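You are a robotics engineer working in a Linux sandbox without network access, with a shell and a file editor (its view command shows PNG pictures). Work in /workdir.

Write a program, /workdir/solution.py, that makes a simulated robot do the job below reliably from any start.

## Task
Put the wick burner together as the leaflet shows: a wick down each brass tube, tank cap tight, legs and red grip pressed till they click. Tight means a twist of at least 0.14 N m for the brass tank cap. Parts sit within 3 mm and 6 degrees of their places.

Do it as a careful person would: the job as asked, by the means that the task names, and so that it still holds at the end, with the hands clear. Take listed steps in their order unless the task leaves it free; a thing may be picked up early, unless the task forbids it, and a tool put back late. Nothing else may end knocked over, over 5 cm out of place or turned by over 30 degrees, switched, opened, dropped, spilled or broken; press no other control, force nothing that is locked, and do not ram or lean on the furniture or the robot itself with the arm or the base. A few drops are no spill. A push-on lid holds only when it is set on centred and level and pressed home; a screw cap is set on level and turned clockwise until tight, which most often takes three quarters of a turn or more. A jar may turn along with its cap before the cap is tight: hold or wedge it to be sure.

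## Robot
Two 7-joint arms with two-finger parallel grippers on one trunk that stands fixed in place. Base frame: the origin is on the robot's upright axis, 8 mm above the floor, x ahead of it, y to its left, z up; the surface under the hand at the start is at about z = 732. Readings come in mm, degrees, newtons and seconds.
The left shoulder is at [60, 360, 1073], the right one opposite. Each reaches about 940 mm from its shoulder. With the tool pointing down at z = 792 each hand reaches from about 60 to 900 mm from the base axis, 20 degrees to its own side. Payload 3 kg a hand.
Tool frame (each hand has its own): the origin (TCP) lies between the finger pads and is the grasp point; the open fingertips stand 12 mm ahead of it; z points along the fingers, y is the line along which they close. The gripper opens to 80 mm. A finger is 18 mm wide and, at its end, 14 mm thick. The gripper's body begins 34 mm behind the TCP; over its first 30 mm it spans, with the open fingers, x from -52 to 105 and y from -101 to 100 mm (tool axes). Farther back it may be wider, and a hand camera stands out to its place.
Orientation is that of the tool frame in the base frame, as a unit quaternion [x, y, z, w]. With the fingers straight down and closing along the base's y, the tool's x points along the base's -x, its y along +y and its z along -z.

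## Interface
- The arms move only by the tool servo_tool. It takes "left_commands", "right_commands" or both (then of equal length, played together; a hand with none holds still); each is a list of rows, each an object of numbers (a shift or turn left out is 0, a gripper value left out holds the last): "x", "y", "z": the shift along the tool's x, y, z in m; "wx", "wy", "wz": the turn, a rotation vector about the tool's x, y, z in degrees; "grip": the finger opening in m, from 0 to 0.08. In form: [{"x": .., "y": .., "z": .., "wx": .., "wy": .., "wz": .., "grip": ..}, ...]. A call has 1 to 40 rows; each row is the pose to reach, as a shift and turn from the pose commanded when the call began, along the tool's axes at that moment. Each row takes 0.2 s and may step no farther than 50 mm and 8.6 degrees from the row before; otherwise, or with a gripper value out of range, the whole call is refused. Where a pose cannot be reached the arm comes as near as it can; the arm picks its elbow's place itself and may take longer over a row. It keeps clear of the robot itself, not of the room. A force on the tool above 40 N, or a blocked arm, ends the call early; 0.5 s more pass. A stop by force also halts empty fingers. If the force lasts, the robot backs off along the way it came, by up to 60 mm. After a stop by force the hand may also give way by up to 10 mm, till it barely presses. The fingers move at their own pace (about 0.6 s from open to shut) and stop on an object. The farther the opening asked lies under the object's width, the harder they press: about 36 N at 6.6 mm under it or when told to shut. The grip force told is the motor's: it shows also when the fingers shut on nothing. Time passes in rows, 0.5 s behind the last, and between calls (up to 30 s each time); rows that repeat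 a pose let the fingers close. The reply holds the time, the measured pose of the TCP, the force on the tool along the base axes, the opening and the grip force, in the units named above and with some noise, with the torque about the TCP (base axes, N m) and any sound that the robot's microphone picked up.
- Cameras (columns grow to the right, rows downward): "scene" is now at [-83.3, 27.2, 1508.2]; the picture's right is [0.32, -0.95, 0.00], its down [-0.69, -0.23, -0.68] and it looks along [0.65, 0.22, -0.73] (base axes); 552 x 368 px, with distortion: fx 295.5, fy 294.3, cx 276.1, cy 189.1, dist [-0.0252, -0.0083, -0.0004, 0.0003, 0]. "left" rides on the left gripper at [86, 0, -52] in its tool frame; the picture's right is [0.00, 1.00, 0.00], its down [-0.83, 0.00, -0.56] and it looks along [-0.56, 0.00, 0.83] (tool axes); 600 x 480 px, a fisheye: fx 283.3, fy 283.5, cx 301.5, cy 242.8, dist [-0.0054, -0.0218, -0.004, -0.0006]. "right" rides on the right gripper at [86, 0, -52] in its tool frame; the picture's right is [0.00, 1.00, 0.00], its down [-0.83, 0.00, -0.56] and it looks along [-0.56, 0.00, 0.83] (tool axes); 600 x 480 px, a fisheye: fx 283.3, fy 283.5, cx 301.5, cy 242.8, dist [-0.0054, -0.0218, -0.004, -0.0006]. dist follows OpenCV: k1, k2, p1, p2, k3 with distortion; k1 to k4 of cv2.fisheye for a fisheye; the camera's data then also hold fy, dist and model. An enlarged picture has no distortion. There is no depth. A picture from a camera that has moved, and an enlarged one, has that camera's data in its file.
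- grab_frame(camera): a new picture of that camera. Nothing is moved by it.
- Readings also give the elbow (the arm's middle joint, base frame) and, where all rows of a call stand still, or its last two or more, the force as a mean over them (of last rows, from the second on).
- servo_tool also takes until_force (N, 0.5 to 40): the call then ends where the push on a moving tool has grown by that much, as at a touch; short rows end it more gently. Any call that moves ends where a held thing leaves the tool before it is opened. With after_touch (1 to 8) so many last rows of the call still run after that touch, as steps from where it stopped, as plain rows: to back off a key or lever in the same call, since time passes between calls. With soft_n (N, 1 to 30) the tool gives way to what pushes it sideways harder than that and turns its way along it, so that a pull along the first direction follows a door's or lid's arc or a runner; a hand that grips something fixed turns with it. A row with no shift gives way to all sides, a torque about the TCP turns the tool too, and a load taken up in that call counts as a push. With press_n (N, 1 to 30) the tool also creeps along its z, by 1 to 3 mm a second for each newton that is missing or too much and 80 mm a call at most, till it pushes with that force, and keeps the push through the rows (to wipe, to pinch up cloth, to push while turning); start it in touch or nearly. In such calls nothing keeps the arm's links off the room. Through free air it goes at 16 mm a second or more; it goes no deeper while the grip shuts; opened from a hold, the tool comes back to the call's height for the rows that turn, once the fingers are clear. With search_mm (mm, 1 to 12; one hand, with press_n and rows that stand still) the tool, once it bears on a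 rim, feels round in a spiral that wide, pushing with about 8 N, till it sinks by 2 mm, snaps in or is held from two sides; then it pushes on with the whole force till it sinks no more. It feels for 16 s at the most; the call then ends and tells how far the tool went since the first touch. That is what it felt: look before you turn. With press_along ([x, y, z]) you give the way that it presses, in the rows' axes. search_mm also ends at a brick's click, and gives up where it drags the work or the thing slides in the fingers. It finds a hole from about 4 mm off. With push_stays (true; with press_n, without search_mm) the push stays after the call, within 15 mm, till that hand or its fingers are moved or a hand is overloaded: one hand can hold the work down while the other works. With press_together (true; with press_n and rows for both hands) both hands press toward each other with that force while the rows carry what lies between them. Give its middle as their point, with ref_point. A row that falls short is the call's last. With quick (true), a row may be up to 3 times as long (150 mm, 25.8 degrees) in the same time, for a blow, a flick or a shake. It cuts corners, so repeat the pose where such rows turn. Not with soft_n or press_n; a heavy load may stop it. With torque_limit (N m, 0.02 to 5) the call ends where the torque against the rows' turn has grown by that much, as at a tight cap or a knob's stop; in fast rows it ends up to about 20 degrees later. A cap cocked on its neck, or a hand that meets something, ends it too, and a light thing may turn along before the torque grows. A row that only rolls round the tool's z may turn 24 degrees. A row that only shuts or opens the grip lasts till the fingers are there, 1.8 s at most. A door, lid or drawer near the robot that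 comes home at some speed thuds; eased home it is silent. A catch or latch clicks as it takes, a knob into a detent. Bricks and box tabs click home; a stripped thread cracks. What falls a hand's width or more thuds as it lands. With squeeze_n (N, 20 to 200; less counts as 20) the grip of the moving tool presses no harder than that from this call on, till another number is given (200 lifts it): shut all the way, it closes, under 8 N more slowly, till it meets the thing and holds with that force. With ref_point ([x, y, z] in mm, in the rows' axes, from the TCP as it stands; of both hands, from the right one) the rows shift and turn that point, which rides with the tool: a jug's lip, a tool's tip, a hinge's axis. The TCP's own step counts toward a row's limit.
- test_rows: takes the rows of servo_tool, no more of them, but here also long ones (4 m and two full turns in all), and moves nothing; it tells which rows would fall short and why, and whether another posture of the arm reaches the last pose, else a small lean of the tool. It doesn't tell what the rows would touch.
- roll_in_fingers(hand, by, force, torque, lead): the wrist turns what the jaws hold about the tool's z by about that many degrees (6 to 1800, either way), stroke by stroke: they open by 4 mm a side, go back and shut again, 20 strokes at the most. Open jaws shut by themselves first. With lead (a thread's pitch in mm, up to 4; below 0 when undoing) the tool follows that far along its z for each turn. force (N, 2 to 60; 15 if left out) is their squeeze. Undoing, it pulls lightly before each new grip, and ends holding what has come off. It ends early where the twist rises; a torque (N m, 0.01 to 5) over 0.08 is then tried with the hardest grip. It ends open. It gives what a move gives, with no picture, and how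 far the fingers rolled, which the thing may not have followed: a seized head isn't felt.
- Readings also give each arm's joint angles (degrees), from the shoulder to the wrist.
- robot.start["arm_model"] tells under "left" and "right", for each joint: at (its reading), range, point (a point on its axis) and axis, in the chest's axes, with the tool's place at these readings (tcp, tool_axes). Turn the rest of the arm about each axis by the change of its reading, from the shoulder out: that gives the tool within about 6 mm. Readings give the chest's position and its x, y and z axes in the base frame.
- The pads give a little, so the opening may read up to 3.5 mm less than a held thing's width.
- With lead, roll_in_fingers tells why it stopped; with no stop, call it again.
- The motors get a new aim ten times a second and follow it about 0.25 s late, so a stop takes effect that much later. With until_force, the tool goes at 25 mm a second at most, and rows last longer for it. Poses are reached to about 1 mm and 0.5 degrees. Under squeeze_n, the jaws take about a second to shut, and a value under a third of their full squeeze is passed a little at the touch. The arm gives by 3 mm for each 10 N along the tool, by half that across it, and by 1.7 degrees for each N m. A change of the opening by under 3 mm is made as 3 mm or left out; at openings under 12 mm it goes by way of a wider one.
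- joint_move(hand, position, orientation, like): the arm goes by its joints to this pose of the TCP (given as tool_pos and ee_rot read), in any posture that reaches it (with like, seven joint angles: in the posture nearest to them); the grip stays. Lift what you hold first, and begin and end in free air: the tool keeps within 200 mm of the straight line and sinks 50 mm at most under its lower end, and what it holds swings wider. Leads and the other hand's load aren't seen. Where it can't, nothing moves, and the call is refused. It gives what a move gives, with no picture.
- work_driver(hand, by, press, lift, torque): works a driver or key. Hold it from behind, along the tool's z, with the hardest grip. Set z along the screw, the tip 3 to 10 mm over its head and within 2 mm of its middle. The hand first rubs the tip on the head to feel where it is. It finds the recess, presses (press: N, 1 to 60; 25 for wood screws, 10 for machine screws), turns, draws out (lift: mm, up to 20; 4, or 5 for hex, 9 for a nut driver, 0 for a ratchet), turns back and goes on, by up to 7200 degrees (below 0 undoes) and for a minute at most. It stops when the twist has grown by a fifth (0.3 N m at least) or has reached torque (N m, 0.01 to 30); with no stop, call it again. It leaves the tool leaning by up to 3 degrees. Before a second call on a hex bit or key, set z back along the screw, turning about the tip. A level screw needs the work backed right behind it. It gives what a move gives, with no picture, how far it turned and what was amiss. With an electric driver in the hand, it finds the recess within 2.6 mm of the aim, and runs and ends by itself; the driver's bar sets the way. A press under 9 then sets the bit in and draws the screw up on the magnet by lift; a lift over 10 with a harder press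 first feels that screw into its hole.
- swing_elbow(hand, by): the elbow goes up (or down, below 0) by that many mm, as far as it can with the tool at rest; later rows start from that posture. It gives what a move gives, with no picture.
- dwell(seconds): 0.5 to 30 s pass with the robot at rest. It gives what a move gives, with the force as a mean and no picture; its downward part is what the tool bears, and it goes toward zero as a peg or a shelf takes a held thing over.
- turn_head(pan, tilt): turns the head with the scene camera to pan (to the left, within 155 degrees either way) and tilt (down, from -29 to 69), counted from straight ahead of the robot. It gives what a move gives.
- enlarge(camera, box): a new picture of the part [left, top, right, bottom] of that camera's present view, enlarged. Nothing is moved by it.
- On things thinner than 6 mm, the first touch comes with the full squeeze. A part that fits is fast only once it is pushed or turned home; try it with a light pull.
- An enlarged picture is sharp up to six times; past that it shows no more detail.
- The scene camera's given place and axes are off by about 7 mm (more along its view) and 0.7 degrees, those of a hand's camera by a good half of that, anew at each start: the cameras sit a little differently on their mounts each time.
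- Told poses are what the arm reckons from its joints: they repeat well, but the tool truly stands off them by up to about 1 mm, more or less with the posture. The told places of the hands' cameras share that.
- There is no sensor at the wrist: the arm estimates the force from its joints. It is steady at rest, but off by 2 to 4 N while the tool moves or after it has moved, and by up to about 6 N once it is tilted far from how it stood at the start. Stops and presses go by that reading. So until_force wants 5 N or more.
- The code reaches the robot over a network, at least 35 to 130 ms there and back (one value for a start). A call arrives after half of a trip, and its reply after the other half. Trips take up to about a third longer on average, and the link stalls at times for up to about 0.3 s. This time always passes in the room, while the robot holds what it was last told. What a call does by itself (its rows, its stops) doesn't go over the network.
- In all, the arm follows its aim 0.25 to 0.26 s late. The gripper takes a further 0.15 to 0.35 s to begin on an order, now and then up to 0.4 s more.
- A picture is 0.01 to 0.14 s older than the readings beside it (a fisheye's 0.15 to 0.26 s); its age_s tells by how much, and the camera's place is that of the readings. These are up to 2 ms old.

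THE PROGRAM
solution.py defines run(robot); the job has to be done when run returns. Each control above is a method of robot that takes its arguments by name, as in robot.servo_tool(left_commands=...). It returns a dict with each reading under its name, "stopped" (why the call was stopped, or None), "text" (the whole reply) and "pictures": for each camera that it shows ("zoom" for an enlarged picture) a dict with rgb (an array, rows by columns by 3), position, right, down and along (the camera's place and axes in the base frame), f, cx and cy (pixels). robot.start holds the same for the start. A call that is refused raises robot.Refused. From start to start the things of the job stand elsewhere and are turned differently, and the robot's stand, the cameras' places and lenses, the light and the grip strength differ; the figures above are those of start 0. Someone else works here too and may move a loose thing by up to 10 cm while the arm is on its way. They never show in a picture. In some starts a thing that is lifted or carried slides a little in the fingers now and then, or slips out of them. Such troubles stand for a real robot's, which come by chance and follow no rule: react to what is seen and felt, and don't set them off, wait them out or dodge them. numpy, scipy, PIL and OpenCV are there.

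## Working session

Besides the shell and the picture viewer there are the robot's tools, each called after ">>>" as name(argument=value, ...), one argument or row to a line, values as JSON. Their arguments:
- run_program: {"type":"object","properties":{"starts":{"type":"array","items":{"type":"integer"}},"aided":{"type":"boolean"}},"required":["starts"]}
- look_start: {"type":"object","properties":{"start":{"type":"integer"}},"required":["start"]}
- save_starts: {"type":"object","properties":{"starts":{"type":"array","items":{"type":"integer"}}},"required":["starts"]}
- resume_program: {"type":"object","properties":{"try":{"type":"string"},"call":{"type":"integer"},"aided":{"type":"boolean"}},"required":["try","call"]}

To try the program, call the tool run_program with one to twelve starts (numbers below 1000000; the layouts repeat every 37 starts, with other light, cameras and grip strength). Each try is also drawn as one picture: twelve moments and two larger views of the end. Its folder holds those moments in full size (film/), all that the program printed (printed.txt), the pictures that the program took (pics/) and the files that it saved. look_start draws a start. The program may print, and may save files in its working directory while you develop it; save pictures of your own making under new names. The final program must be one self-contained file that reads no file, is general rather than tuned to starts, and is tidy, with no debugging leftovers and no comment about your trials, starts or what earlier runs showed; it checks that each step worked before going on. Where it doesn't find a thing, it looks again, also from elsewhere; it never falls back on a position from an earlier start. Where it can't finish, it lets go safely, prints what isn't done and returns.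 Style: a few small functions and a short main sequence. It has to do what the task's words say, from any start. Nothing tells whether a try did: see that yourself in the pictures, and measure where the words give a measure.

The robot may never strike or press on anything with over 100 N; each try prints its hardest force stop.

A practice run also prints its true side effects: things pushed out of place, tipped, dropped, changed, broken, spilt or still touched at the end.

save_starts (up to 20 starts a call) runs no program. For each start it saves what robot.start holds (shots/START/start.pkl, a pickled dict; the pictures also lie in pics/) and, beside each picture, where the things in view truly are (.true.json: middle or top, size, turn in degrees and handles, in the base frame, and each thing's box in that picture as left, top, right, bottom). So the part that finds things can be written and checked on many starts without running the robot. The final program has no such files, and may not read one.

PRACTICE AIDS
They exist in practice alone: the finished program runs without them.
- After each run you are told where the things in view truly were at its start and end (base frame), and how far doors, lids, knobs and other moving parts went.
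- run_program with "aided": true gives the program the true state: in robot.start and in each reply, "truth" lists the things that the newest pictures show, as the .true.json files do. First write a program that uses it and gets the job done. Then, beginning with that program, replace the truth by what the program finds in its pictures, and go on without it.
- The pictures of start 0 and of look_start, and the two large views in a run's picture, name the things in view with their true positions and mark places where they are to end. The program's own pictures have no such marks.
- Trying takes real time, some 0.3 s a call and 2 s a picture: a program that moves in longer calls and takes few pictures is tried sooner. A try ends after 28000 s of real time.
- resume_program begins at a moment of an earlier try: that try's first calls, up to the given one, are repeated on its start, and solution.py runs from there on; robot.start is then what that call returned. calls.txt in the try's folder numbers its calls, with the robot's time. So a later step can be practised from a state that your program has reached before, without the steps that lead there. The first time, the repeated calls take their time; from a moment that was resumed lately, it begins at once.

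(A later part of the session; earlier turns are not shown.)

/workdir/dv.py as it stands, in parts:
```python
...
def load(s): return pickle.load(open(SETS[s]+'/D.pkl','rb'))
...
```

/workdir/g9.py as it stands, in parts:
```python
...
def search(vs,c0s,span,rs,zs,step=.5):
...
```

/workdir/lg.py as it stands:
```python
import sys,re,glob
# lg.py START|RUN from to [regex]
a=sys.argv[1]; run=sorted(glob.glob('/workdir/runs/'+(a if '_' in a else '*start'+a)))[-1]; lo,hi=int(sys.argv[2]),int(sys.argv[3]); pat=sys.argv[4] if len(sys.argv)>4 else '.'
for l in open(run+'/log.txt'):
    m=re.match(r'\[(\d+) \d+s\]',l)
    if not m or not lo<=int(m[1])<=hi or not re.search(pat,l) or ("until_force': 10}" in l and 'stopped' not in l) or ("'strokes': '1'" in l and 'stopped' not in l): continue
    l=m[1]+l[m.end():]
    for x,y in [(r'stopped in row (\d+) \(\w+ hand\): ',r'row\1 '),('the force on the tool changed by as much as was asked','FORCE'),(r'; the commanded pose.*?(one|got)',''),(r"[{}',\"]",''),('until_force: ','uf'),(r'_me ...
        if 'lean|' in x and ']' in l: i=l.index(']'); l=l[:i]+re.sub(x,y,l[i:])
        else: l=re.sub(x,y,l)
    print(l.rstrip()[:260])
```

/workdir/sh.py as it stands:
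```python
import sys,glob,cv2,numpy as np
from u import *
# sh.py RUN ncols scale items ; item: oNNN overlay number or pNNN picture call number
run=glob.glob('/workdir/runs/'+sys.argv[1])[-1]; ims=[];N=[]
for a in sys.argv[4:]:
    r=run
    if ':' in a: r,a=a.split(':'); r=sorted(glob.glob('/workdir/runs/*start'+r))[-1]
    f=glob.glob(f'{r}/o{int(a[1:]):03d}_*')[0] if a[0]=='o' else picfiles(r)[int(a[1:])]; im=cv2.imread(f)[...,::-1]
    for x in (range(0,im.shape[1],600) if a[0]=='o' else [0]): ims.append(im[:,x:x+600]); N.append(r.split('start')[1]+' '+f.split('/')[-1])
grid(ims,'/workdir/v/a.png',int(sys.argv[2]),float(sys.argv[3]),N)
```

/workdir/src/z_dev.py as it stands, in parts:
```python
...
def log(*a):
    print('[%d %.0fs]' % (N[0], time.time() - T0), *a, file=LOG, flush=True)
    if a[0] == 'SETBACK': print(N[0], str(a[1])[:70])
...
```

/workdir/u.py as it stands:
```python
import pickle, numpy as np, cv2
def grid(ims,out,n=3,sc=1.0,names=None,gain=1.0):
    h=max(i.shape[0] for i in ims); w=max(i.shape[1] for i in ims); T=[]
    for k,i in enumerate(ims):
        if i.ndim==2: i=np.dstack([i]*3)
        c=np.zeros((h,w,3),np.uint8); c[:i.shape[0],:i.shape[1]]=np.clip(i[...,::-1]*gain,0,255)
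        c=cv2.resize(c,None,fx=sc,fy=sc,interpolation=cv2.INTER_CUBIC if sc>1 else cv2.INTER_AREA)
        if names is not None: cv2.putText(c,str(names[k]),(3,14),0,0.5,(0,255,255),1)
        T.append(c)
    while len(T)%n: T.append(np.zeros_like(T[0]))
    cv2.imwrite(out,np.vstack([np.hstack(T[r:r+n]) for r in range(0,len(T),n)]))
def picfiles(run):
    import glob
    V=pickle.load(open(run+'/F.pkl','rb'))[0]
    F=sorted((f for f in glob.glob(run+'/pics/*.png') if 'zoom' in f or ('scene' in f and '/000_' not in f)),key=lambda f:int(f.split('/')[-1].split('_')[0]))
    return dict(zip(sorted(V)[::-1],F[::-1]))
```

>>> run_program(
  starts=[74,39,49,55,61,64,68,43,48,56],
)

```text
start 74: the program ran to its end; ended at 1344 s after 641 calls; force stops 0; side effects: none; picture: runs/019_start74/film.png
truly, at the start (base frame, mm): wick burner tank middle [593.0, 255.0, 785.0], turned -50.0 degrees; cotton wick middle [282.0, 533.0, 776.0], turned 37.0 degrees; cotton wick middle [306.0, 552.0, 776.0], turned 37.0 degrees; cotton wick middle [329.0, 570.0, 776.0], turned 37.0 degrees; cotton wick middle [353.0, 588.0, 776.0], turned 37.0 degrees; cotton wick middle [377.0, 606.0, 776.0], turned 37.0 degrees; cotton wick middle [401.0, 624.0, 776.0], turned 37.0 degrees; cotton wick middle [425.0, 643.0, 776.0], turned 37.0 degrees; cotton wick middle [449.0, 661.0, 776.0], turned 37.0 degrees; small pierced sleeve middle [754.0, -27.0, 783.0], turned -143.0 degrees; large pierced sleeve middle [794.0, 117.0, 783.0], turned -143.0 degrees; burner jacket middle [894.0, -9.0, 795.0], turned -153.0 degrees; flame spreader middle [704.0, 29.0, 764.0], turned -143.0 degrees; pan ring middle [462.0, 496.0, 763.0], turned -65.0 degrees; burner leg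 middle [796.0, -140.0, 828.0], turned -143.0 degrees; burner leg middle [835.0, -110.0, 828.0], turned -143.0 degrees
truly, at the end (base frame, mm): wick burner tank middle [594.0, 254.0, 785.0], turned -51.0 degrees; cotton wick middle [632.0, 233.0, 814.0], turned -15.0 degrees; cotton wick middle [635.0, 266.0, 814.0], turned -11.0 degrees; cotton wick middle [606.0, 212.0, 814.0], turned -12.0 degrees; cotton wick middle [614.0, 291.0, 814.0], turned -12.0 degrees; cotton wick middle [573.0, 216.0, 814.0], turned -21.0 degrees; cotton wick middle [581.0, 295.0, 814.0], turned -13.0 degrees; cotton wick middle [553.0, 241.0, 814.0], turned -13.0 degrees; cotton wick middle [557.0, 275.0, 814.0], turned -11.0 degrees; small pierced sleeve middle [593.0, 254.0, 853.0], turned -135.0 degrees; large pierced sleeve middle [593.0, 253.0, 853.0], turned -162.0 degrees; burner jacket middle [594.0, 253.0, 865.0], turned -144.0 degrees; flame spreader middle [594.0, 253.0, 891.0], turned -165.0 degrees; pan ring middle [601.0, 258.0, 929.0], turned -51.0 degrees; burner leg middle [501.0, 290.0, 859.0], turned -106.0 degrees; burner leg middle [609.0, 155.0, 859.0], turned -97.0 degrees
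The burner is assembled.

start 39: the program ran to its end; ended at 577 s after 306 calls; force stops 0; side effects: none; picture: runs/019_start39/film.png
truly, at the start (base frame, mm): wick burner tank middle [740.0, -202.0, 779.0], turned -177.0 degrees; cotton wick middle [591.0, 218.0, 770.0], turned -1.0 degrees; cotton wick middle [621.0, 218.0, 770.0], turned -1.0 degrees; cotton wick middle [651.0, 217.0, 770.0], turned -1.0 degrees; cotton wick middle [681.0, 217.0, 770.0], turned -1.0 degrees; cotton wick middle [711.0, 217.0, 770.0], turned -1.0 degrees; cotton wick middle [741.0, 216.0, 770.0], turned -1.0 degrees; cotton wick middle [771.0, 216.0, 770.0], turned -1.0 degrees; cotton wick middle [801.0, 215.0, 770.0], turned -1.0 degrees; small pierced sleeve middle [539.0, -554.0, 773.0], turned -15.0 degrees; large pierced sleeve middle [738.0, -426.0, 777.0], turned 179.0 degrees; burner jacket middle [734.0, -576.0, 789.0], turned 179.0 degrees; flame spreader middle [613.0, -439.0, 759.0], turned 179.0 degrees; pan ring middle [763.0, 97.0, 757.0], turned -179.0 degrees; burner leg middle [580.0, -629.0, 823.0], turned 179.0 degrees; burner leg middle [630.0, -629.0, 823.0], turned 179.0 degrees
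truly, at the end (base frame, mm): wick burner tank middle [740.0, -202.0, 779.0], turned -177.0 degrees; cotton wick middle [758.0, -241.0, 809.0], turned -10.0 degrees; cotton wick middle [770.0, -77.0, 739.0], turned -89.0 degrees; cotton wick middle [779.0, -184.0, 809.0], turned -28.0 degrees; cotton wick middle [780.0, -216.0, 809.0], turned -30.0 degrees; cotton wick middle [726.0, -243.0, 809.0], turned -26.0 degrees; cotton wick middle [755.0, -161.0, 809.0], turned -28.0 degrees; cotton wick middle [702.0, -220.0, 809.0], turned 8.0 degrees; cotton wick middle [721.0, -163.0, 809.0], turned -31.0 degrees; small pierced sleeve middle [539.0, -554.0, 773.0], turned -15.0 degrees; large pierced sleeve middle [738.0, -426.0, 777.0], turned 179.0 degrees; burner jacket middle [734.0, -576.0, 789.0], turned 179.0 degrees; flame spreader middle [613.0, -439.0, 759.0], turned 179.0 degrees; pan ring middle [763.0, 97.0, 757.0], turned -179.0 degrees; burner leg middle [580.0, -629.0, 823.0], turned 179.0 degrees; burner leg middle [630.0, -629.0, 823.0], turned 179.0 degrees
93 stopped in row 9 (right hand): the held thing left the tool; the comma
302 no way to bring the wick to its place
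302 no way to bring the wick to its place
302 no way to bring the wick to its place
302 no way to bring the wick to its place
302 no way to bring the wick to its place
302 no way to bring the wick to its place
Stopped: no way to bring the wick to its place. Not done: wick, red grip, tank cap, small sleeve, flame spreader, large sleeve, jacket, leg, pan ring.

start 49: the program ran to its end; ended at 1351 s after 684 calls; force stops 0; side effects: none; picture: runs/019_start49/film.png
truly, at the start (base frame, mm): wick burner tank middle [722.0, -124.0, 777.0], turned -83.0 degrees; cotton wick middle [515.0, 277.0, 768.0], turned 4.0 degrees; cotton wick middle [545.0, 279.0, 768.0], turned 4.0 degrees; cotton wick middle [575.0, 281.0, 768.0], turned 4.0 degrees; cotton wick middle [605.0, 283.0, 768.0], turned 4.0 degrees; cotton wick middle [635.0, 286.0, 768.0], turned 4.0 degrees; cotton wick middle [665.0, 288.0, 768.0], turned 4.0 degrees; cotton wick middle [695.0, 290.0, 768.0], turned 4.0 degrees; cotton wick middle [725.0, 292.0, 768.0], turned 4.0 degrees; small pierced sleeve middle [590.0, -478.0, 772.0], turned -176.0 degrees; large pierced sleeve middle [762.0, -351.0, 775.0], turned -172.0 degrees; burner jacket middle [782.0, -500.0, 787.0], turned -172.0 degrees; flame spreader middle [615.0, -386.0, 757.0], turned 29.0 degrees; pan ring middle [675.0, 121.0, 755.0], turned -85.0 degrees; burner leg middle [639.0, -577.0, 821.0], turned -172.0 degrees; burner leg middle [688.0, -569.0, 821.0], turned -172.0 degrees
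truly, at the end (base frame, mm): wick burner tank middle [723.0, -125.0, 777.0], turned -84.0 degrees; cotton wick middle [764.0, -137.0, 806.0], turned -38.0 degrees; cotton wick middle [743.0, -162.0, 806.0], turned 3.0 degrees; cotton wick middle [711.0, -166.0, 806.0], turned -26.0 degrees; cotton wick middle [760.0, -104.0, 806.0], turned 11.0 degrees; cotton wick middle [734.0, -83.0, 806.0], turned -37.0 degrees; cotton wick middle [685.0, -145.0, 806.0], turned -31.0 degrees; cotton wick middle [702.0, -87.0, 806.0], turned -20.0 degrees; cotton wick middle [681.0, -113.0, 806.0], turned -32.0 degrees; small pierced sleeve middle [722.0, -125.0, 845.0], turned -159.0 degrees; large pierced sleeve middle [723.0, -125.0, 845.0], turned -133.0 degrees; burner jacket middle [723.0, -125.0, 857.0], turned -154.0 degrees; flame spreader middle [723.0, -124.0, 884.0], turned 48.0 degrees; pan ring middle [731.0, -123.0, 921.0], turned -84.0 degrees; burner leg middle [822.0, -114.0, 852.0], turned -94.0 degrees; burner leg middle [663.0, -44.0, 852.0], turned -116.0 degrees
The burner is assembled.

start 55: the program ran to its end; ended at 1322 s after 694 calls; force stops 0; side effects: none; picture: runs/019_start55/film.png
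truly, at the start (base frame, mm): wick burner tank middle [646.0, -377.0, 791.0], turned -102.0 degrees; cotton wick middle [592.0, 62.0, 782.0], turned -6.0 degrees; cotton wick middle [622.0, 59.0, 782.0], turned -6.0 degrees; cotton wick middle [652.0, 56.0, 782.0], turned -6.0 degrees; cotton wick middle [682.0, 53.0, 782.0], turned -6.0 degrees; cotton wick middle [712.0, 50.0, 782.0], turned -6.0 degrees; cotton wick middle [742.0, 47.0, 782.0], turned -6.0 degrees; cotton wick middle [772.0, 44.0, 782.0], turned -6.0 degrees; cotton wick middle [801.0, 41.0, 782.0], turned -6.0 degrees; small pierced sleeve middle [504.0, -648.0, 789.0], turned 169.0 degrees; large pierced sleeve middle [639.0, -582.0, 789.0], turned 169.0 degrees; burner jacket middle [608.0, -729.0, 801.0], turned 169.0 degrees; flame spreader middle [472.0, -564.0, 770.0], turned -7.0 degrees; pan ring middle [712.0, -108.0, 769.0], turned 64.0 degrees; burner leg middle [447.0, -754.0, 834.0], turned 169.0 degrees; burner leg middle [496.0, -763.0, 834.0], turned 169.0 degrees
truly, at the end (base frame, mm): wick burner tank middle [646.0, -377.0, 791.0], turned -102.0 degrees; cotton wick middle [654.0, -419.0, 820.0], turned -49.0 degrees; cotton wick middle [671.0, -341.0, 820.0], turned -46.0 degrees; cotton wick middle [638.0, -335.0, 820.0], turned -45.0 degrees; cotton wick middle [688.0, -371.0, 820.0], turned -42.0 degrees; cotton wick middle [681.0, -402.0, 820.0], turned -88.0 degrees; cotton wick middle [622.0, -412.0, 820.0], turned -38.0 degrees; cotton wick middle [611.0, -353.0, 820.0], turned -39.0 degrees; cotton wick middle [605.0, -385.0, 820.0], turned -39.0 degrees; small pierced sleeve middle [647.0, -377.0, 859.0], turned -118.0 degrees; large pierced sleeve middle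 [647.0, -378.0, 859.0], turned -110.0 degrees; burner jacket middle [647.0, -377.0, 871.0], turned -173.0 degrees; flame spreader middle [648.0, -377.0, 897.0], turned 22.0 degrees; pan ring middle [643.0, -368.0, 935.0], turned 18.0 degrees; burner leg middle [616.0, -282.0, 865.0], turned -140.0 degrees; burner leg middle [579.0, -451.0, 865.0], turned -121.0 degrees
The burner is assembled.

start 61: the program ran to its end; ended at 565 s after 317 calls; force stops 0; side effects: none; picture: runs/019_start61/film.png
truly, at the start (base frame, mm): wick burner tank middle [627.0, -316.0, 778.0], turned -103.0 degrees; cotton wick middle [607.0, 122.0, 769.0], turned -13.0 degrees; cotton wick middle [636.0, 116.0, 769.0], turned -13.0 degrees; cotton wick middle [665.0, 109.0, 769.0], turned -13.0 degrees; cotton wick middle [694.0, 102.0, 769.0], turned -13.0 degrees; cotton wick middle [723.0, 95.0, 769.0], turned -13.0 degrees; cotton wick middle [753.0, 88.0, 769.0], turned -13.0 degrees; cotton wick middle [782.0, 81.0, 769.0], turned -13.0 degrees; cotton wick middle [811.0, 74.0, 769.0], turned -13.0 degrees; small pierced sleeve middle [473.0, -598.0, 776.0], turned 167.0 degrees; large pierced sleeve middle [610.0, -538.0, 776.0], turned 167.0 degrees; burner jacket middle [574.0, -684.0, 788.0], turned 167.0 degrees; flame spreader middle [485.0, -524.0, 758.0], turned 167.0 degrees; pan ring middle [735.0, -80.0, 756.0], turned -21.0 degrees; burner leg middle [413.0, -702.0, 822.0], turned 167.0 degrees; burner leg middle [461.0, -713.0, 822.0], turned 167.0 degrees
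truly, at the end (base frame, mm): wick burner tank middle [627.0, -316.0, 778.0], turned -103.0 degrees; cotton wick middle [669.0, -310.0, 807.0], turned -44.0 degrees; cotton wick middle [634.0, -359.0, 807.0], turned -54.0 degrees; cotton wick middle [661.0, -341.0, 807.0], turned -55.0 degrees; cotton wick middle [602.0, -351.0, 807.0], turned -41.0 degrees; cotton wick middle [652.0, -281.0, 807.0], turned -25.0 degrees; cotton wick middle [585.0, -323.0, 807.0], turned -42.0 degrees; cotton wick middle [620.0, -274.0, 807.0], turned -50.0 degrees; cotton wick middle [592.0, -291.0, 807.0], turned -52.0 degrees; small pierced sleeve middle [473.0, -598.0, 776.0], turned 167.0 degrees; large pierced sleeve middle [610.0, -538.0, 776.0], turned 167.0 degrees; burner jacket middle [574.0, -684.0, 788.0], turned 167.0 degrees; flame spreader middle [485.0, -524.0, 758.0], turned 167.0 degrees; pan ring middle [735.0, -80.0, 756.0], turned -21.0 degrees; burner leg middle [413.0, -702.0, 822.0], turned 167.0 degrees; burner leg middle [461.0, -713.0, 822.0], turned 167.0 degrees
313 no way to bring the red grip to its place
313 no way to bring the red grip to its place
313 no way to bring the red grip to its place
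313 no way to bring the red grip to its place
313 no way to bring the red grip to its place
313 no way to bring the red grip to its place
313 no way to bring the red grip to its place
Stopped: no way to bring the red grip to its place. Not done: red grip, tank cap, small sleeve, flame spreader, large sleeve, jacket, leg, pan ring.

start 64: the program ran to its end; ended at 4032 s after 1488 calls; force stops 0; side effects: none; picture: runs/019_start64/film.png
truly, at the start (base frame, mm): wick burner tank middle [775.0, -163.0, 790.0], turned -79.0 degrees; cotton wick middle [567.0, 238.0, 781.0], turned 9.0 degrees; cotton wick middle [596.0, 243.0, 781.0], turned 9.0 degrees; cotton wick middle [626.0, 248.0, 781.0], turned 9.0 degrees; cotton wick middle [655.0, 252.0, 781.0], turned 9.0 degrees; cotton wick middle [685.0, 257.0, 781.0], turned 9.0 degrees; cotton wick middle [715.0, 262.0, 781.0], turned 9.0 degrees; cotton wick middle [744.0, 267.0, 781.0], turned 9.0 degrees; cotton wick middle [774.0, 272.0, 781.0], turned 9.0 degrees; small pierced sleeve middle [730.0, -478.0, 788.0], turned -169.0 degrees; large pierced sleeve middle [831.0, -367.0, 788.0], turned -169.0 degrees; burner jacket middle [857.0, -514.0, 800.0], turned -169.0 degrees; flame spreader middle [711.0, -405.0, 769.0], turned -169.0 degrees; pan ring middle [645.0, 65.0, 768.0], turned -85.0 degrees; burner leg middle [718.0, -597.0, 833.0], turned -169.0 degrees; burner leg middle [767.0, -588.0, 833.0], turned -169.0 degrees
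truly, at the end (base frame, mm): wick burner tank middle [775.0, -164.0, 790.0], turned -80.0 degrees; cotton wick middle [817.0, -173.0, 819.0], turned -30.0 degrees; cotton wick middle [798.0, -200.0, 819.0], turned -60.0 degrees; cotton wick middle [811.0, -141.0, 819.0], turned -26.0 degrees; cotton wick middle [766.0, -207.0, 819.0], turned -15.0 degrees; cotton wick middle [740.0, -187.0, 819.0], turned 13.0 degrees; cotton wick middle [785.0, -123.0, 819.0], turned -27.0 degrees; cotton wick middle [733.0, -155.0, 819.0], turned -23.0 degrees; small pierced sleeve middle [775.0, -165.0, 858.0], turned -130.0 degrees; large pierced sleeve middle [775.0, -164.0, 858.0], turned 163.0 degrees; burner jacket middle [776.0, -165.0, 870.0], turned -159.0 degrees; flame spreader middle [776.0, -164.0, 896.0], turned -158.0 degrees; pan ring middle [645.0, 65.0, 768.0], turned -85.0 degrees; burner leg middle [717.0, -596.0, 833.0], turned -168.0 degrees; burner leg middle [767.0, -589.0, 833.0], turned -168.0 degrees; burner leg middle [865.0, -23.0, 753.0], turned 69.0 degrees
561 the burner is not where it should be
604 the burner is not where it should be
647 the burner is not where it should be
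690 the burner is not where it should be
733 the burner is not where it should be
778 the leg is not fast
785 the leg is not where it should be
939 the burner is not where it should be
1117 the burner is not where it should be
1306 the burner is not where it should be
1483 the burner is not where it should be
Stopped: the burner is not where it should be. Not done: leg, pan ring.

start 68: the program ran to its end; ended at 1325 s after 688 calls; force stops 0; side effects: none; picture: runs/019_start68/film.png
truly, at the start (base frame, mm): wick burner tank middle [786.0, -163.0, 793.0], turned -83.0 degrees; cotton wick middle [573.0, 221.0, 784.0], turned 10.0 degrees; cotton wick middle [602.0, 226.0, 784.0], turned 10.0 degrees; cotton wick middle [632.0, 231.0, 784.0], turned 10.0 degrees; cotton wick middle [661.0, 236.0, 784.0], turned 10.0 degrees; cotton wick middle [691.0, 241.0, 784.0], turned 10.0 degrees; cotton wick middle [720.0, 246.0, 784.0], turned 10.0 degrees; cotton wick middle [750.0, 251.0, 784.0], turned 10.0 degrees; cotton wick middle [780.0, 257.0, 784.0], turned 10.0 degrees; small pierced sleeve middle [739.0, -493.0, 791.0], turned -173.0 degrees; large pierced sleeve middle [847.0, -389.0, 791.0], turned -173.0 degrees; burner jacket middle [863.0, -538.0, 803.0], turned -173.0 degrees; flame spreader middle [725.0, -419.0, 772.0], turned -173.0 degrees; pan ring middle [676.0, 89.0, 771.0], turned -83.0 degrees; burner leg middle [718.0, -611.0, 836.0], turned -173.0 degrees; burner leg middle [768.0, -605.0, 836.0], turned -173.0 degrees
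truly, at the end (base frame, mm): wick burner tank middle [787.0, -164.0, 793.0], turned -84.0 degrees; cotton wick middle [828.0, -176.0, 822.0], turned -20.0 degrees; cotton wick middle [824.0, -143.0, 822.0], turned -30.0 degrees; cotton wick middle [808.0, -201.0, 822.0], turned 24.0 degrees; cotton wick middle [799.0, -123.0, 822.0], turned 11.0 degrees; cotton wick middle [776.0, -205.0, 822.0], turned -14.0 degrees; cotton wick middle [749.0, -184.0, 822.0], turned 12.0 degrees; cotton wick middle [767.0, -126.0, 822.0], turned -2.0 degrees; cotton wick middle [745.0, -151.0, 822.0], turned -6.0 degrees; small pierced sleeve middle [787.0, -164.0, 861.0], turned -124.0 degrees; large pierced sleeve middle [787.0, -164.0, 861.0], turned -172.0 degrees; burner jacket middle [787.0, -164.0, 873.0], turned -157.0 degrees; flame spreader middle [788.0, -163.0, 899.0], turned -164.0 degrees; pan ring middle [796.0, -163.0, 937.0], turned -84.0 degrees; burner leg middle [886.0, -153.0, 867.0], turned -128.0 degrees; burner leg middle [747.0, -255.0, 867.0], turned -118.0 degrees
The burner is assembled.

start 43: the program ran to its end; ended at 534 s after 302 calls; force stops 0; side effects: stove knob is still touched; picture: runs/019_start43/film.png
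truly, at the start (base frame, mm): wick burner tank middle [657.0, -345.0, 781.0], turned -98.0 degrees; cotton wick middle [601.0, 84.0, 772.0], turned -8.0 degrees; cotton wick middle [630.0, 79.0, 772.0], turned -8.0 degrees; cotton wick middle [660.0, 75.0, 772.0], turned -8.0 degrees; cotton wick middle [690.0, 71.0, 772.0], turned -8.0 degrees; cotton wick middle [719.0, 67.0, 772.0], turned -8.0 degrees; cotton wick middle [749.0, 62.0, 772.0], turned -8.0 degrees; cotton wick middle [779.0, 58.0, 772.0], turned -8.0 degrees; cotton wick middle [809.0, 54.0, 772.0], turned -8.0 degrees; small pierced sleeve middle [519.0, -653.0, 779.0], turned 149.0 degrees; large pierced sleeve middle [665.0, -573.0, 779.0], turned 172.0 degrees; burner jacket middle [643.0, -721.0, 791.0], turned 172.0 degrees; flame spreader middle [539.0, -571.0, 760.0], turned 172.0 degrees; pan ring middle [619.0, -89.0, 759.0], turned 86.0 degrees; burner leg middle [484.0, -755.0, 824.0], turned 172.0 degrees; burner leg middle [533.0, -762.0, 824.0], turned 172.0 degrees
truly, at the end (base frame, mm): wick burner tank middle [657.0, -345.0, 781.0], turned -98.0 degrees; cotton wick middle [698.0, -335.0, 810.0], turned -50.0 degrees; cotton wick middle [668.0, -387.0, 810.0], turned -48.0 degrees; cotton wick middle [694.0, -367.0, 810.0], turned -38.0 degrees; cotton wick middle [678.0, -308.0, 810.0], turned -4.0 degrees; cotton wick middle [646.0, -304.0, 810.0], turned -44.0 degrees; cotton wick middle [636.0, -382.0, 810.0], turned -36.0 degrees; cotton wick middle [620.0, -324.0, 810.0], turned -36.0 degrees; cotton wick middle [616.0, -357.0, 810.0], turned -35.0 degrees; small pierced sleeve middle [519.0, -653.0, 779.0], turned 149.0 degrees; large pierced sleeve middle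 [665.0, -573.0, 779.0], turned 172.0 degrees; burner jacket middle [643.0, -721.0, 791.0], turned 172.0 degrees; flame spreader middle [539.0, -571.0, 760.0], turned 172.0 degrees; pan ring middle [619.0, -88.0, 759.0], turned 86.0 degrees; burner leg middle [484.0, -755.0, 824.0], turned 172.0 degrees; burner leg middle [533.0, -762.0, 824.0], turned 172.0 degrees
288 it found no way there; nothing moved
290 it found no way there; nothing moved
292 it found no way there; nothing moved
294 it found no way there; nothing moved
296 it found no way there; nothing moved
298 it found no way there; nothing moved
300 it found no way there; nothing moved
Stopped: it found no way there; nothing moved. Not done: red grip, tank cap, small sleeve, flame spreader, large sleeve, jacket, leg, pan ring.
^^^^^^^^^^^^^^^^^^^^^^^^^^^^^^^^^^^^^^^^
                                    like=[27 * self.side, -30, 0, 148, 0, 62, 27 * self.side]))
                                    ^^^^^^^^^^^^^^^^^^^^^^^^^^^^^^^^^^^^^^^^^^^^^^^^^^^^^^^^^^
  File "solution.py", line 1091, in call
    N[0] += 1; r = getattr(s.r, name)(**kw)
                   ~~~~~~~~~~~~~~~~~~^^^^^^
           ~~~~~~~~~~~~^^
Refused: it found no way there; nothing moved

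start 48: the program ran to its end; ended at 962 s after 483 calls; force stops 0; side effects: none; picture: runs/019_start48/film.png
truly, at the start (base frame, mm): wick burner tank middle [706.0, -219.0, 792.0], turned -88.0 degrees; cotton wick middle [591.0, 196.0, 783.0], turned 3.0 degrees; cotton wick middle [621.0, 198.0, 783.0], turned 3.0 degrees; cotton wick middle [651.0, 199.0, 783.0], turned 3.0 degrees; cotton wick middle [681.0, 201.0, 783.0], turned 3.0 degrees; cotton wick middle [711.0, 203.0, 783.0], turned 3.0 degrees; cotton wick middle [741.0, 205.0, 783.0], turned 3.0 degrees; cotton wick middle [771.0, 207.0, 783.0], turned 3.0 degrees; cotton wick middle [801.0, 208.0, 783.0], turned 3.0 degrees; small pierced sleeve middle [593.0, -588.0, 786.0], turned 108.0 degrees; large pierced sleeve middle [778.0, -428.0, 790.0], turned -177.0 degrees; burner jacket middle [784.0, -578.0, 802.0], turned -177.0 degrees; flame spreader middle [645.0, -476.0, 771.0], turned -41.0 degrees; pan ring middle [747.0, 56.0, 770.0], turned -63.0 degrees; burner leg middle [634.0, -641.0, 835.0], turned -177.0 degrees; burner leg middle [684.0, -639.0, 835.0], turned -177.0 degrees
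truly, at the end (base frame, mm): wick burner tank middle [706.0, -219.0, 792.0], turned -88.0 degrees; cotton wick middle [746.0, -234.0, 821.0], turned -35.0 degrees; cotton wick middle [745.0, -202.0, 821.0], turned -26.0 degrees; cotton wick middle [724.0, -259.0, 821.0], turned 6.0 degrees; cotton wick middle [691.0, -260.0, 821.0], turned -24.0 degrees; cotton wick middle [721.0, -179.0, 821.0], turned -35.0 degrees; cotton wick middle [667.0, -237.0, 821.0], turned -27.0 degrees; cotton wick middle [688.0, -180.0, 821.0], turned -25.0 degrees; cotton wick middle [665.0, -204.0, 821.0], turned -34.0 degrees; small pierced sleeve middle [705.0, -220.0, 860.0], turned 121.0 degrees; large pierced sleeve middle [778.0, -428.0, 790.0], turned -177.0 degrees; burner jacket middle [784.0, -578.0, 802.0], turned -177.0 degrees; flame spreader middle [670.0, -539.0, 771.0], turned -41.0 degrees; pan ring middle [748.0, 56.0, 770.0], turned -63.0 degrees; burner leg middle [634.0, -641.0, 835.0], turned -177.0 degrees; burner leg middle [684.0, -639.0, 835.0], turned -177.0 degrees
460 the flame spreader is not in the fingers as it should be
479 no way to bring the flame spreader to its place
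479 no way to bring the flame spreader to its place
479 no way to bring the flame spreader to its place
479 no way to bring the flame spreader to its place
479 no way to bring the flame spreader to its place
479 no way to bring the flame spreader to its place
Stopped: no way to bring the flame spreader to its place. Not done: flame spreader, large sleeve, jacket, leg, pan ring.

start 56: the program ran to its end; ended at 2502 s after 1077 calls; force stops 0; side effects: none; picture: runs/019_start56/film.png
truly, at the start (base frame, mm): wick burner tank middle [707.0, -70.0, 787.0], turned -79.0 degrees; cotton wick middle [498.0, 330.0, 778.0], turned 11.0 degrees; cotton wick middle [527.0, 336.0, 778.0], turned 11.0 degrees; cotton wick middle [557.0, 342.0, 778.0], turned 11.0 degrees; cotton wick middle [586.0, 348.0, 778.0], turned 11.0 degrees; cotton wick middle [615.0, 354.0, 778.0], turned 11.0 degrees; cotton wick middle [645.0, 359.0, 778.0], turned 11.0 degrees; cotton wick middle [674.0, 365.0, 778.0], turned 11.0 degrees; cotton wick middle [704.0, 371.0, 778.0], turned 11.0 degrees; small pierced sleeve middle [710.0, -382.0, 785.0], turned -166.0 degrees; large pierced sleeve middle [805.0, -266.0, 785.0], turned -166.0 degrees; burner jacket middle [839.0, -412.0, 797.0], turned -166.0 degrees; flame spreader middle [687.0, -310.0, 767.0], turned -166.0 degrees; pan ring middle [633.0, 188.0, 765.0], turned -169.0 degrees; burner leg middle [703.0, -502.0, 831.0], turned -166.0 degrees; burner leg middle [751.0, -490.0, 831.0], turned -166.0 degrees
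truly, at the end (base frame, mm): wick burner tank middle [707.0, -71.0, 787.0], turned -79.0 degrees; cotton wick middle [748.0, -80.0, 816.0], turned 24.0 degrees; cotton wick middle [731.0, -107.0, 816.0], turned -62.0 degrees; cotton wick middle [743.0, -47.0, 816.0], turned -14.0 degrees; cotton wick middle [698.0, -113.0, 816.0], turned -57.0 degrees; cotton wick middle [715.0, -28.0, 816.0], turned -28.0 degrees; cotton wick middle [671.0, -95.0, 816.0], turned -38.0 degrees; cotton wick middle [683.0, -35.0, 816.0], turned -23.0 degrees; cotton wick middle [665.0, -62.0, 816.0], turned -29.0 degrees; small pierced sleeve middle [710.0, -382.0, 785.0], turned -166.0 degrees; large pierced sleeve middle [805.0, -266.0, 785.0], turned -166.0 degrees; burner jacket middle [839.0, -412.0, 797.0], turned -166.0 degrees; flame spreader middle [687.0, -310.0, 767.0], turned -166.0 degrees; pan ring middle [633.0, 187.0, 765.0], turned -169.0 degrees; burner leg middle [703.0, -502.0, 831.0], turned -166.0 degrees; burner leg middle [751.0, -490.0, 831.0], turned -166.0 degrees
553 no small sleeve is to be seen
634 no small sleeve is to be seen
725 no small sleeve is to be seen
809 no small sleeve is to be seen
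893 no small sleeve is to be seen
984 no small sleeve is to be seen
1073 no small sleeve is to be seen
Stopped: no small sleeve is to be seen. Not done: small sleeve, flame spreader, large sleeve, jacket, leg, pan ring.
```

```bash
cd /workdir
python3 lg.py 39 84 135 | cut -c1-200; echo; python3 lg.py 48 448 480 | cut -c1-160 | uniq; python3 -c "
import pickle,numpy as np
for n,h,p,j,o in pickle.load(open('runs/019_start39/J.pkl','rb')):
    if 88<=n<=97: print(n,h[0],np.round(p).astype(int),o)"
```

```text
85 o014 r8 [0.83 0.80] [621.5 218.0 744.7] lean 0.1 d [0.0 0.0 -0.6] rot [-0.0 0.2 0.8]
87 r t190 uf7 [620.5 217.1 788.3] F [-0.4 0.1 1.4] op 15.8 0.0
88 r t192 squeeze_n: 20 [621.2 217.0 788.3] F [-0.9 -0.3 0.5] op 7.1 25.5 [37.3 66.1 14.0 60.0 -17.7 45.6 10.7]
89 r t193 squeeze_n: 200 [621.2 217.0 788.3] F [-0.9 -0.2 0.4] op 7.1 26.0 [37.3 66.0 14.0 60.0 -17.7 45.6 10.7]
92 r t199 [760.6 -136.0 965.4] F [-1.6 0.5 0.2] op 0.0 22.2 stopped: row9 the held thing left the tool heard: thud
93 SETBACK row9 the held thing left the tool
95 l t203 hand: left position: [390.0 530.0 1073.0] orientation: [0 1 0 0] like: [27 -30 0 148 0 62 27] [389.9 530.0 1072.9] F [-1.1 0.6 -0.3] op 80.0 0.0
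99 o015_inspect r3 [0.05 0.03] [761.5 -135.5 921.8] lean 0.3
101 l t211 hand: left position: [390.0 530.0 1073.0] orientation: [0 1 0 0] like: [27 -30 0 148 0 62 27] [390.2 529.8 1072.8] F [-1.6 0.5 -1.2] op 80.0 0.0
105 survey wick 0.63 [903. -66. 749.] 26 1
107 l t234 hand: left position: [390.0 530.0 1073.0] orientation: [0 1 0 0] like: [27 -30 0 148 0 62 27] [389.9 530.0 1072.9] F [-2.0 -0.6 -0.8] op 80.0 0.1
112 o016_inspect r3 [0.83 0.62] [897.7 -109.4 743.5] lean 93.6
112 survey wick 0.63 [902. -62. 739.] 87 0
112 plan wick cost 9.1 hop 6.8+2.3 right (-20 8)
114 l t246 hand: left position: [390.0 530.0 1073.0] orientation: [0 1 0 0] like: [27 -30 0 148 0 62 27] [389.5 529.8 1073.0] F [-2.4 0.1 -1.3] op 80.0 0.2
118 o017 r8 [0.82] [650.9 218.8 744.3] lean 0.2 d [-0.0 1.2 -1.3] rot [-0.0 -0.2 -0.0]
120 o018 r8 [0.81 0.38] [650.5 218.6 745.4] lean 0.3 d [-0.4 -0.2 1.1] rot [0.2 0.1 -0.7]
122 r t258 uf7 [648.8 216.7 789.1] F [-0.3 1.4 1.9] op 16.0 0.0
123 r t260 squeeze_n: 20 [648.5 216.5 789.1] F [0.0 1.7 1.0] op 6.5 25.0 [40.4 64.9 6.0 64.8 -11.0 30.5 9.1]
124 r t262 squeeze_n: 200 [648.5 216.5 789.2] F [0.0 1.6 0.9] op 6.5 25.4 [40.4 64.9 6.0 64.8 -11.0 30.5 9.1]
128 o019_hold r3 [0.88] [778.8 -183.5 920.2] lean 0.4 d [0.0 -0.3 0.0] rot [0.1 0.2 0.0]
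129 o020 r122 [0.69] [740.0 -202.0 735.4] lean 0.0 d [-0.4 -0.2 -0.7] rot [0. 0. -0.0]
131 o021 r122 [0.68 0.79] [740.0 -201.9 735.5] lean 0.0 d [-0.0 0.1 0.1] rot [0. 0. -0.1]
132 o022_hold r3 [0.87] [778.3 -183.7 826.7] lean 0.4 d [0.0 -0.0 -0.0] rot [-0.2 -0.0 0.0]
134 r t280 uf7 [775.9 -184.0 837.6] F [-0.2 1.9 1.2] op 6.5 25.0
134 height [-0.11 0.25 10.34]

449 l t910 hand: left position: [390.0 530.0 1073.0] orientation: [0 1 0 0] like: [27 -30 0 148 0 62 27] [390.1 529.8 1072.9] F [1.2 0.0 -1.2] op 15.5 0.2
453 o099 r31 [0.87] [644.0 -475.7 757.5] lean 0.0 d [-0.1 0.5 0.4] rot [0. 0. 0.4]
455 o100 r31 [0.87 0.03] [643.8 -475.7 757.5] lean 0.0 d [-0.1 0.0 0.0] rot [0. 0. 0.2]
457 r t923 uf7 [643.4 -475.7 784.4] F [0.7 -0.8 0.2] op 24.4 0.1
458 r t925 squeeze_n: 20 [643.4 -475.7 784.4] F [0.6 -0.9 0.6] op 0.0 1.9 [-22.5 35.3 10.7 115.8 -12.2 30.1 17.0]
459 r t926 squeeze_n: 200 [643.4 -475.7 784.4] F [0.5 -0.8 0.5] op 0.0 2.5 [-22.5 35.3 10.7 115.8 -12.2 30.1 17.0]
460 SETBACK the flame spreader is not in the fingers as it should be
462 l t930 hand: left position: [390.0 530.0 1073.0] orientation: [0 1 0 0] like: [27 -30 0 148 0 62 27] [390.1 529.7 1072.9] F [0.1 2.1 -2.1] op 15.5 0.1
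467 o101_inspect r31 [0.01 0.03] [643.8 -475.8 757.5] lean 0.1
469 l t938 hand: left position: [390.0 530.0 1073.0] orientation: [0 1 0 0] like: [27 -30 0 148 0 62 27] [390.1 529.8 1072.9] F [0.3 1.1 -2.0] op 15.5 0.0
473 survey flame spreader 0.81 [668. -540. 758.] 1 1
475 l t950 hand: left position: [390.0 530.0 1073.0] orientation: [0 1 0 0] like: [27 -30 0 148 0 62 27] [390.1 529.8 1072.9] F [0.7 0.7 -2.2] op 15.5 0.0
479 o102_inspect r31 [0.83 0.75] [668.5 -539.7 757.4] lean 1.3
479 SETBACK no way to bring the flame spreader to its place
88 r [621 217 788] 7.1
89 r [621 217 788] 7.1
90 r [621 217 813] 7.1
91 r [621 217 965] 7.1
92 r [ 761 -136  965] 0.0
93 r [ 761 -136  965] 16.0
94 l [ 390  530 1073] 80.0
95 l [ 390  530 1073] 80.0
96 r [ 738 -180 1155] 80.0
```

```bash
cd /workdir && python3 sh.py 019_start39 4 0.75 p103 p105 o16; python3 - <<'E'
import re,glob,numpy as np
for d in sorted(glob.glob('/workdir/runs/01[89]_start*')):
    out=[]
    for l in open(d+'/log.txt'):
        m=re.search(r'\[(\d+) .*o(\d+)_hold r(\d+) \[.(.*?).\].* d \[(.*?)\] rot \[(.*?)\]',l)
        if m:
            dd,r=(np.array(m[k].split(),float) for k in(5,6))
            if np.linalg.norm(dd)>2.5 or np.linalg.norm(r[:2])>2.5 or float(m[4])<.5: out.append(f'o{m[2]} r{m[3]} {m[4]} d{dd.round(1)} r{r.round(1)}')
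    print(d[-11:],*out,sep=' | ')
E
```

```text
018_start37 | o063 r3 0.47 d[-6.5  0.7  8. ] r[ 1.6 10.3  0.3] | o066 r3 0.54 d[-0.4 -0.8  2.8] r[-1.2  0.6  0.1]
018_start46 | o099 r31 0.72 d[1.  0.2 1.1] r[ 0.5 -3.   0.5] | o147 r111 0.69 d[-0.4 -0.6 -2.8] r[-0.3  3.3 -0.3]
018_start51 | o063 r3 0.88 d[-2.   0.3  1.2] r[1.1 3.1 0.1]
019_start39
019_start43 | o039 r3 0.94 d[-0.4  0.   3. ] r[ 0.1  0.1 -0. ]
019_start48
019_start49
019_start55 | o107 r57 0.74 d[ 1.9  1.6 -0.2] r[ 0.2 -0.5  1.5]
019_start56
019_start61
019_start64 | o115 r68 0.77 d[-2.4 -2.3  0.4] r[-0.3  0.2 -2.1] | o151 r7 0.61 d[2.5 1.  0.3] r[ 0.5 -1.2  0.2] | o158 r7 0.59 d[ 3.   0.1 -0.3] r[ 0.3 -1.6  0.1]
019_start68 | o116 r68 0.77 d[ 2.1  2.1 -0.3] r[ 0.2 -0.1  1.8] | o148 r111 0.63 d[-4.5  2.1 -9. ] r[-1.3 10.4  2.7] | o151 r111 0.64 d[-0.9 -2.1 -3.4] r[-0.1  3.5 -2.8]
019_start74 | o116 r68 0.84 d[-1.4 -2.2 -0.2] r[-0.1  0.6 -1.3] | o124 r7 0.59 d[ 1.8 -2.4  0.2] r[-1.1 -1.1  0.2] | o140 r7 0.56 d[ 1.5  2.4 -0.4] r[ 1.4 -0.5  0.1]
```

View /workdir/v/a.png

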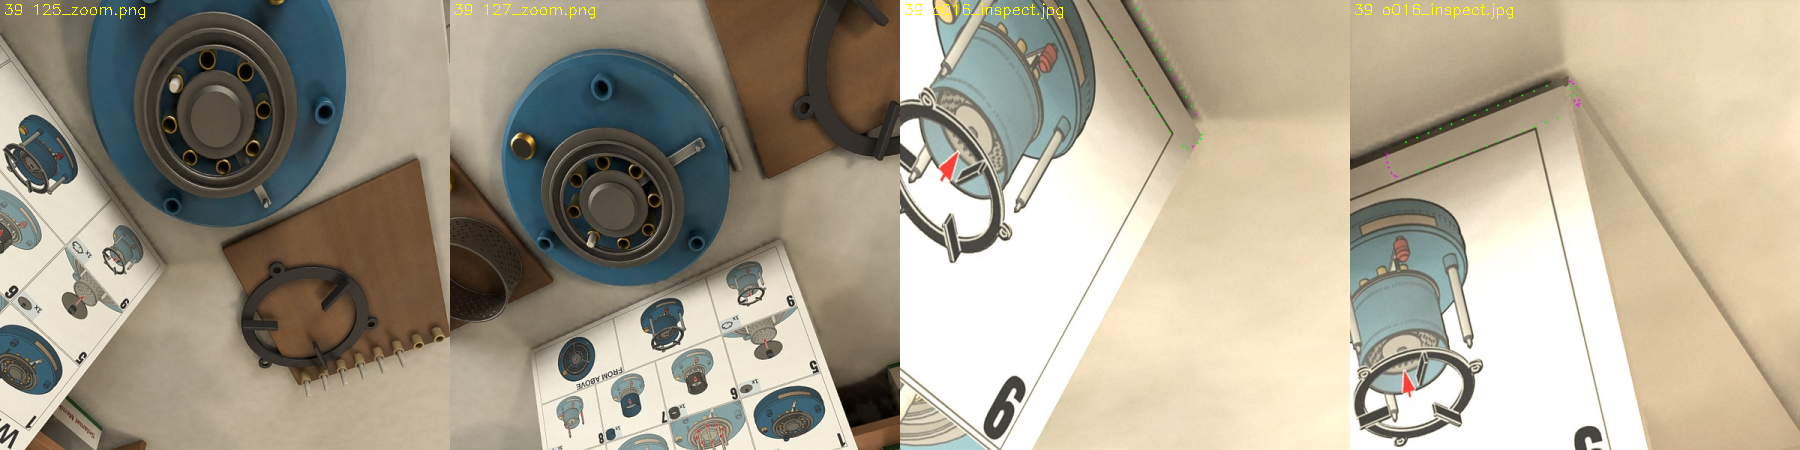

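```bash
cd /workdir && sed -i "s/ or (\"'strokes': '1'\" in l/ or \"'like'\" in l or (\"'strokes': '1'\" in l/" lg.py; python3 lg.py 56 0 130 'small|inspect' | cut -c1-100 | head -24; echo; python3 lg.py 61 0 320 'grip|inspect' | cut -c1-150 | uniq | head; echo; python3 lg.py 43 266 290 | cut -c1-330;  python3 -c "
import pickle,numpy as np
for n,h,p,j,o in pickle.load(open('runs/019_start43/J.pkl','rb')):
    if 272<=n<=289: print(n,h[0],np.round(p).astype(int),np.round(j).astype(int))"
```

```text
24 survey small sleeve 0.64 [710. -383. 755.] 0 1
30 o002_inspect r30 [0.46 0.52] [712.2 -382.5 755.1] lean 0.0
36 o003_inspect r16 [0.79 0.76] [703.9 -247.6 755.3] lean 1.3
42 o004_inspect r10 [0.59 0.65] [619.4 -259.4 754.8] lean 88.9
63 survey small sleeve 0.66 [710. -384. 754.] 0 1
69 o005_inspect r30 [0.43 0.50] [710.6 -382.2 753.9] lean 0.0
77 survey small sleeve 0.52 [1152. 292. 769.] 83 1
87 o006_inspect r30 [0.12 0.61] [1164.7 331.9 758.0] lean 28.8
87 survey small sleeve 0.44 [1156. 274. 769.] 85 1
97 o007_inspect r30 [0.29 0.65] [1154.6 311.5 766.8] lean 28.9

35 o002_inspect r30 [0.58 0.64] [472.7 -598.5 743.6] lean 0.0
41 o003_inspect r16 [0.84 0.84] [449.8 -401.0 733.9] lean 0.0
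41 survey red grip 0.57 [488. -436. 743.] 87 1
47 o004_inspect r10 [0.72 0.70] [489.1 -435.9 744.6] lean 91.0
313 SETBACK no way to bring the red grip to its place

266 o067 r122 [0.61 0.64] [656.1 -344.7 737.7] lean 0.0 d [-1.0 0.5 0.3] rot [0. 0. -0.0]
266 o068_confirm r3 [0.78 0.83] [615.3 -355.8 785.7] lean 0.7
266 CONFIRM wick [-0.49 0.08 0.34] 0.7 [0.7 0.8]
266 DONE wick 0
266 plan red grip cost 18.7 hop 6.4+12.4 right (65 8)
270 test_rows right hand would fall short: row 6 (row 6: joint 5 at its end (1 is at the shoulder); short by 123.0 mm and 0.0 degrees; no clear posture reaches the last pose from here; it does with the tool turned by [6.0 0.0 14.0] degrees about the base axes)
270 plan red grip cost 19.5 hop 6.4+13.1 right (65 8)
272 test_rows right hand would fall short: row 6 (row 6: joint 5 at its end (1 is at the shoulder); short by 61.0 mm and 1.0 degrees; no clear posture reaches the last pose from here; it does with the tool turned by [6.0 1.0 14.0] degrees about the base axes)
272 plan red grip cost 19.6 hop 6.4+13.3 right (65 8)
276 o069 r10 [0.79] [500.2 -491.5 743.0] lean 86.7 d [2.1 0.3 -3.5] rot [0.4 0.0 0.9]
278 o070 r10 [0.66 0.72] [498.8 -491.6 746.1] lean 87.1 d [-1.4 -0.1 3.0] rot [-1.3 -0.2 -0.1]
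280 r t512 uf7 [481.8 -489.2 753.7] F [0.6 0.8 1.2] op 28.6 0.1
281 r t514 squeeze_n: 20 [481.8 -489.1 754.2] F [0.9 0.9 1.7] op 19.7 18.0 [4.3 28.3 -13.2 136.6 127.2 10.6 -122.6]
282 r t516 squeeze_n: 200 [481.8 -489.1 754.2] F [0.8 0.9 1.6] op 19.7 25.8 [4.3 28.3 -13.2 136.6 127.2 10.6 -122.6]
286 test_rows right hand would fall short: row 1 (row 1: joint 5 7 at its end (1 is at the shoulder); short by 87.0 mm and 1.0 degrees; another posture of the arm reaches the last pose)
287 r t528 [481.7 -415.0 1017.6] F [-0.5 1.2 -0.2] op 19.7 25.8 right hand out of reach approached as far as the arm can: row 8 (row 8: joint 5 6 at its end (1 is at the shoulder); short by 6.0 mm and 5.0 degrees)
288 SETBACK it found no way there; nothing moved
289 r t529 [480.6 -417.1 1017.5] F [-0.8 0.4 0.0] op 19.7 26.1 right hand out of reach approached as far as the arm can: row 1 (row 1: joint 5 6 at its end (1 is at the shoulder); short by 8.0 mm and 7.0 degrees)
290 SETBACK it found no way there; nothing moved
275 r [ 482 -489  940] [-10 -10  -3 160  31  10 -33]
277 r [ 483 -490  798] [  -1   20   -7  141  114    7 -110]
279 r [ 482 -490  790] [   1   22   -9  140  119    7 -115]
280 r [ 482 -489  754] [   4   28  -13  136  127   11 -123]
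281 r [ 482 -489  754] [   4   28  -13  137  127   11 -123]
282 r [ 482 -489  754] [   4   28  -13  137  127   11 -123]
283 r [ 482 -489  779] [   3   24  -11  139  122    8 -118]
284 r [ 481 -490  979] [-19 -17   3 159  24  17 -27]
285 r [ 549 -329  979] [-71 -58  91 149 164  25  77]
287 r [ 482 -415 1018] [-89 -57  99 129 163 -33 102]
289 r [ 481 -417 1018] [-90 -57  99 129 163 -33 102]
```

```bash
cd /workdir && python3 lg.py 64 530 562 'plan|r122|hold|SET' | cut -c1-150; python3 lg.py 64 735 800 | cut -c1-170
```

```text
537 o119 r122 [0.68 0.66] [775.2 -164.4 744.4] lean 0.0 d [-0.2 0.2 -1.7] rot [0. 0. -0.0]
537 plan leg cost 18.0 hop 6.2+11.8 right (-20 8)
553 o123_hold r7 [0.63] [875.8 -145.4 937.1] lean 0.5 d [0.8 -0.5 0.5] rot [0.0 -0.2 0.4]
554 o124 r122 [0.67] [774.9 -164.6 745.2] lean 0.0 d [-0.3 -0.1 0.8] rot [0. 0. -0.1]
556 o125 r122 [0.62 0.12] [774.8 -164.7 746.6] lean 0.0 d [-0.1 -0.1 1.4] rot [0. 0. 0.0]
561 SETBACK the burner is not where it should be
746 o154_burner r122 [0.51 0.52] [774.8 -163.9 745.7] lean 0.0
752 o155_inspect r7 [0.63 0.67] [733.2 -550.3 762.] lean 0.0
752 plan leg cost 12.7 hop 5.5+7.3 right (-10 8)
758 o156 r7 [0.74] [732.3 -549.9 764.0] lean 0.0 d [-0.9 0.3 2.0] rot [-0.0 0. 0.1]
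760 o157 r7 [0.68 0.68] [731.6 -549.6 764.4] lean 0.1 d [-0.6 0.3 0.3] rot [-0.0 0.0 -0.6]
762 r t1556 uf7 [730.3 -548.7 882.0] F [-1.2 0.6 2.5] op 23.4 0.0
763 r t1558 squeeze_n: 20 [730.3 -548.8 882.0] F [-1.2 0.6 2.5] op 13.8 20.8 [-17.9 34.4 2.3 101.1 -1.5 34.7 -2.1]
764 r t1560 squeeze_n: 200 [730.3 -548.8 882.0] F [-1.2 0.5 2.5] op 13.8 21.0 [-17.9 34.4 2.3 101.1 -1.5 34.7 -2.0]
768 o158_hold r7 [0.59] [811.7 -68.3 939.3] lean 1.9 d [2.9 0.1 -0.3] rot [0.3 -1.6 0.1]
769 o159 r122 [0.53] [775.0 -165.0 745.6] lean 0.0 d [0.1 -1.0 -0.1] rot [0. 0. 0.1]
771 o160 r122 [0.53 0.21] [774.8 -164.5 746.6] lean 0.0 d [-0.1 0.5 1.0] rot [0. 0. 0.3]
772 o161_hold r7 [0.58] [808.1 -70.2 825.7] lean 0.1 d [-0.3 0.1 -0.3] rot [0.0 0.1 0.0]
774 r t1583 uf7 [806.9 -69.2 912.2] F [-1.4 -0.7 5.1] op 13.8 20.8
774 height [0.14 0.1 -1.22]
775 r t1588 press_n: 28 [809.2 -68.3 908.1] F [-1.5 0.8 23.7] op 13.8 26.1
776 r t1591 press_n: 28 [809.8 -68.4 907.7] F [-1.1 0.7 27.9] op 13.8 25.8
777 r t1595 press_n: 28 [809.8 -68.4 907.6] F [-0.9 1.0 26.1] op 13.8 25.9
778 SETBACK the leg is not fast
778 plan leg cost 16.5 hop 8.2+8.2 right (-20 8)
785 o162 r7 [0.19] [807.6 -73.0 796.1] lean 0.6 d [-0.3 -3.9 0.5] rot [0.6 -0.0 0.3]
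785 SETBACK the leg is not where it should be
791 o163_inspect r7 [0.01 0.02] [807.9 -69.1 795.6] lean 0.0
797 survey leg 0.42 [939. -84. 760.] 97 1
```

```bash
cd /workdir && python3 sh.py 019_start64 4 0.7 o125 o154 o160 56:o2
```

```text
(no output)
```

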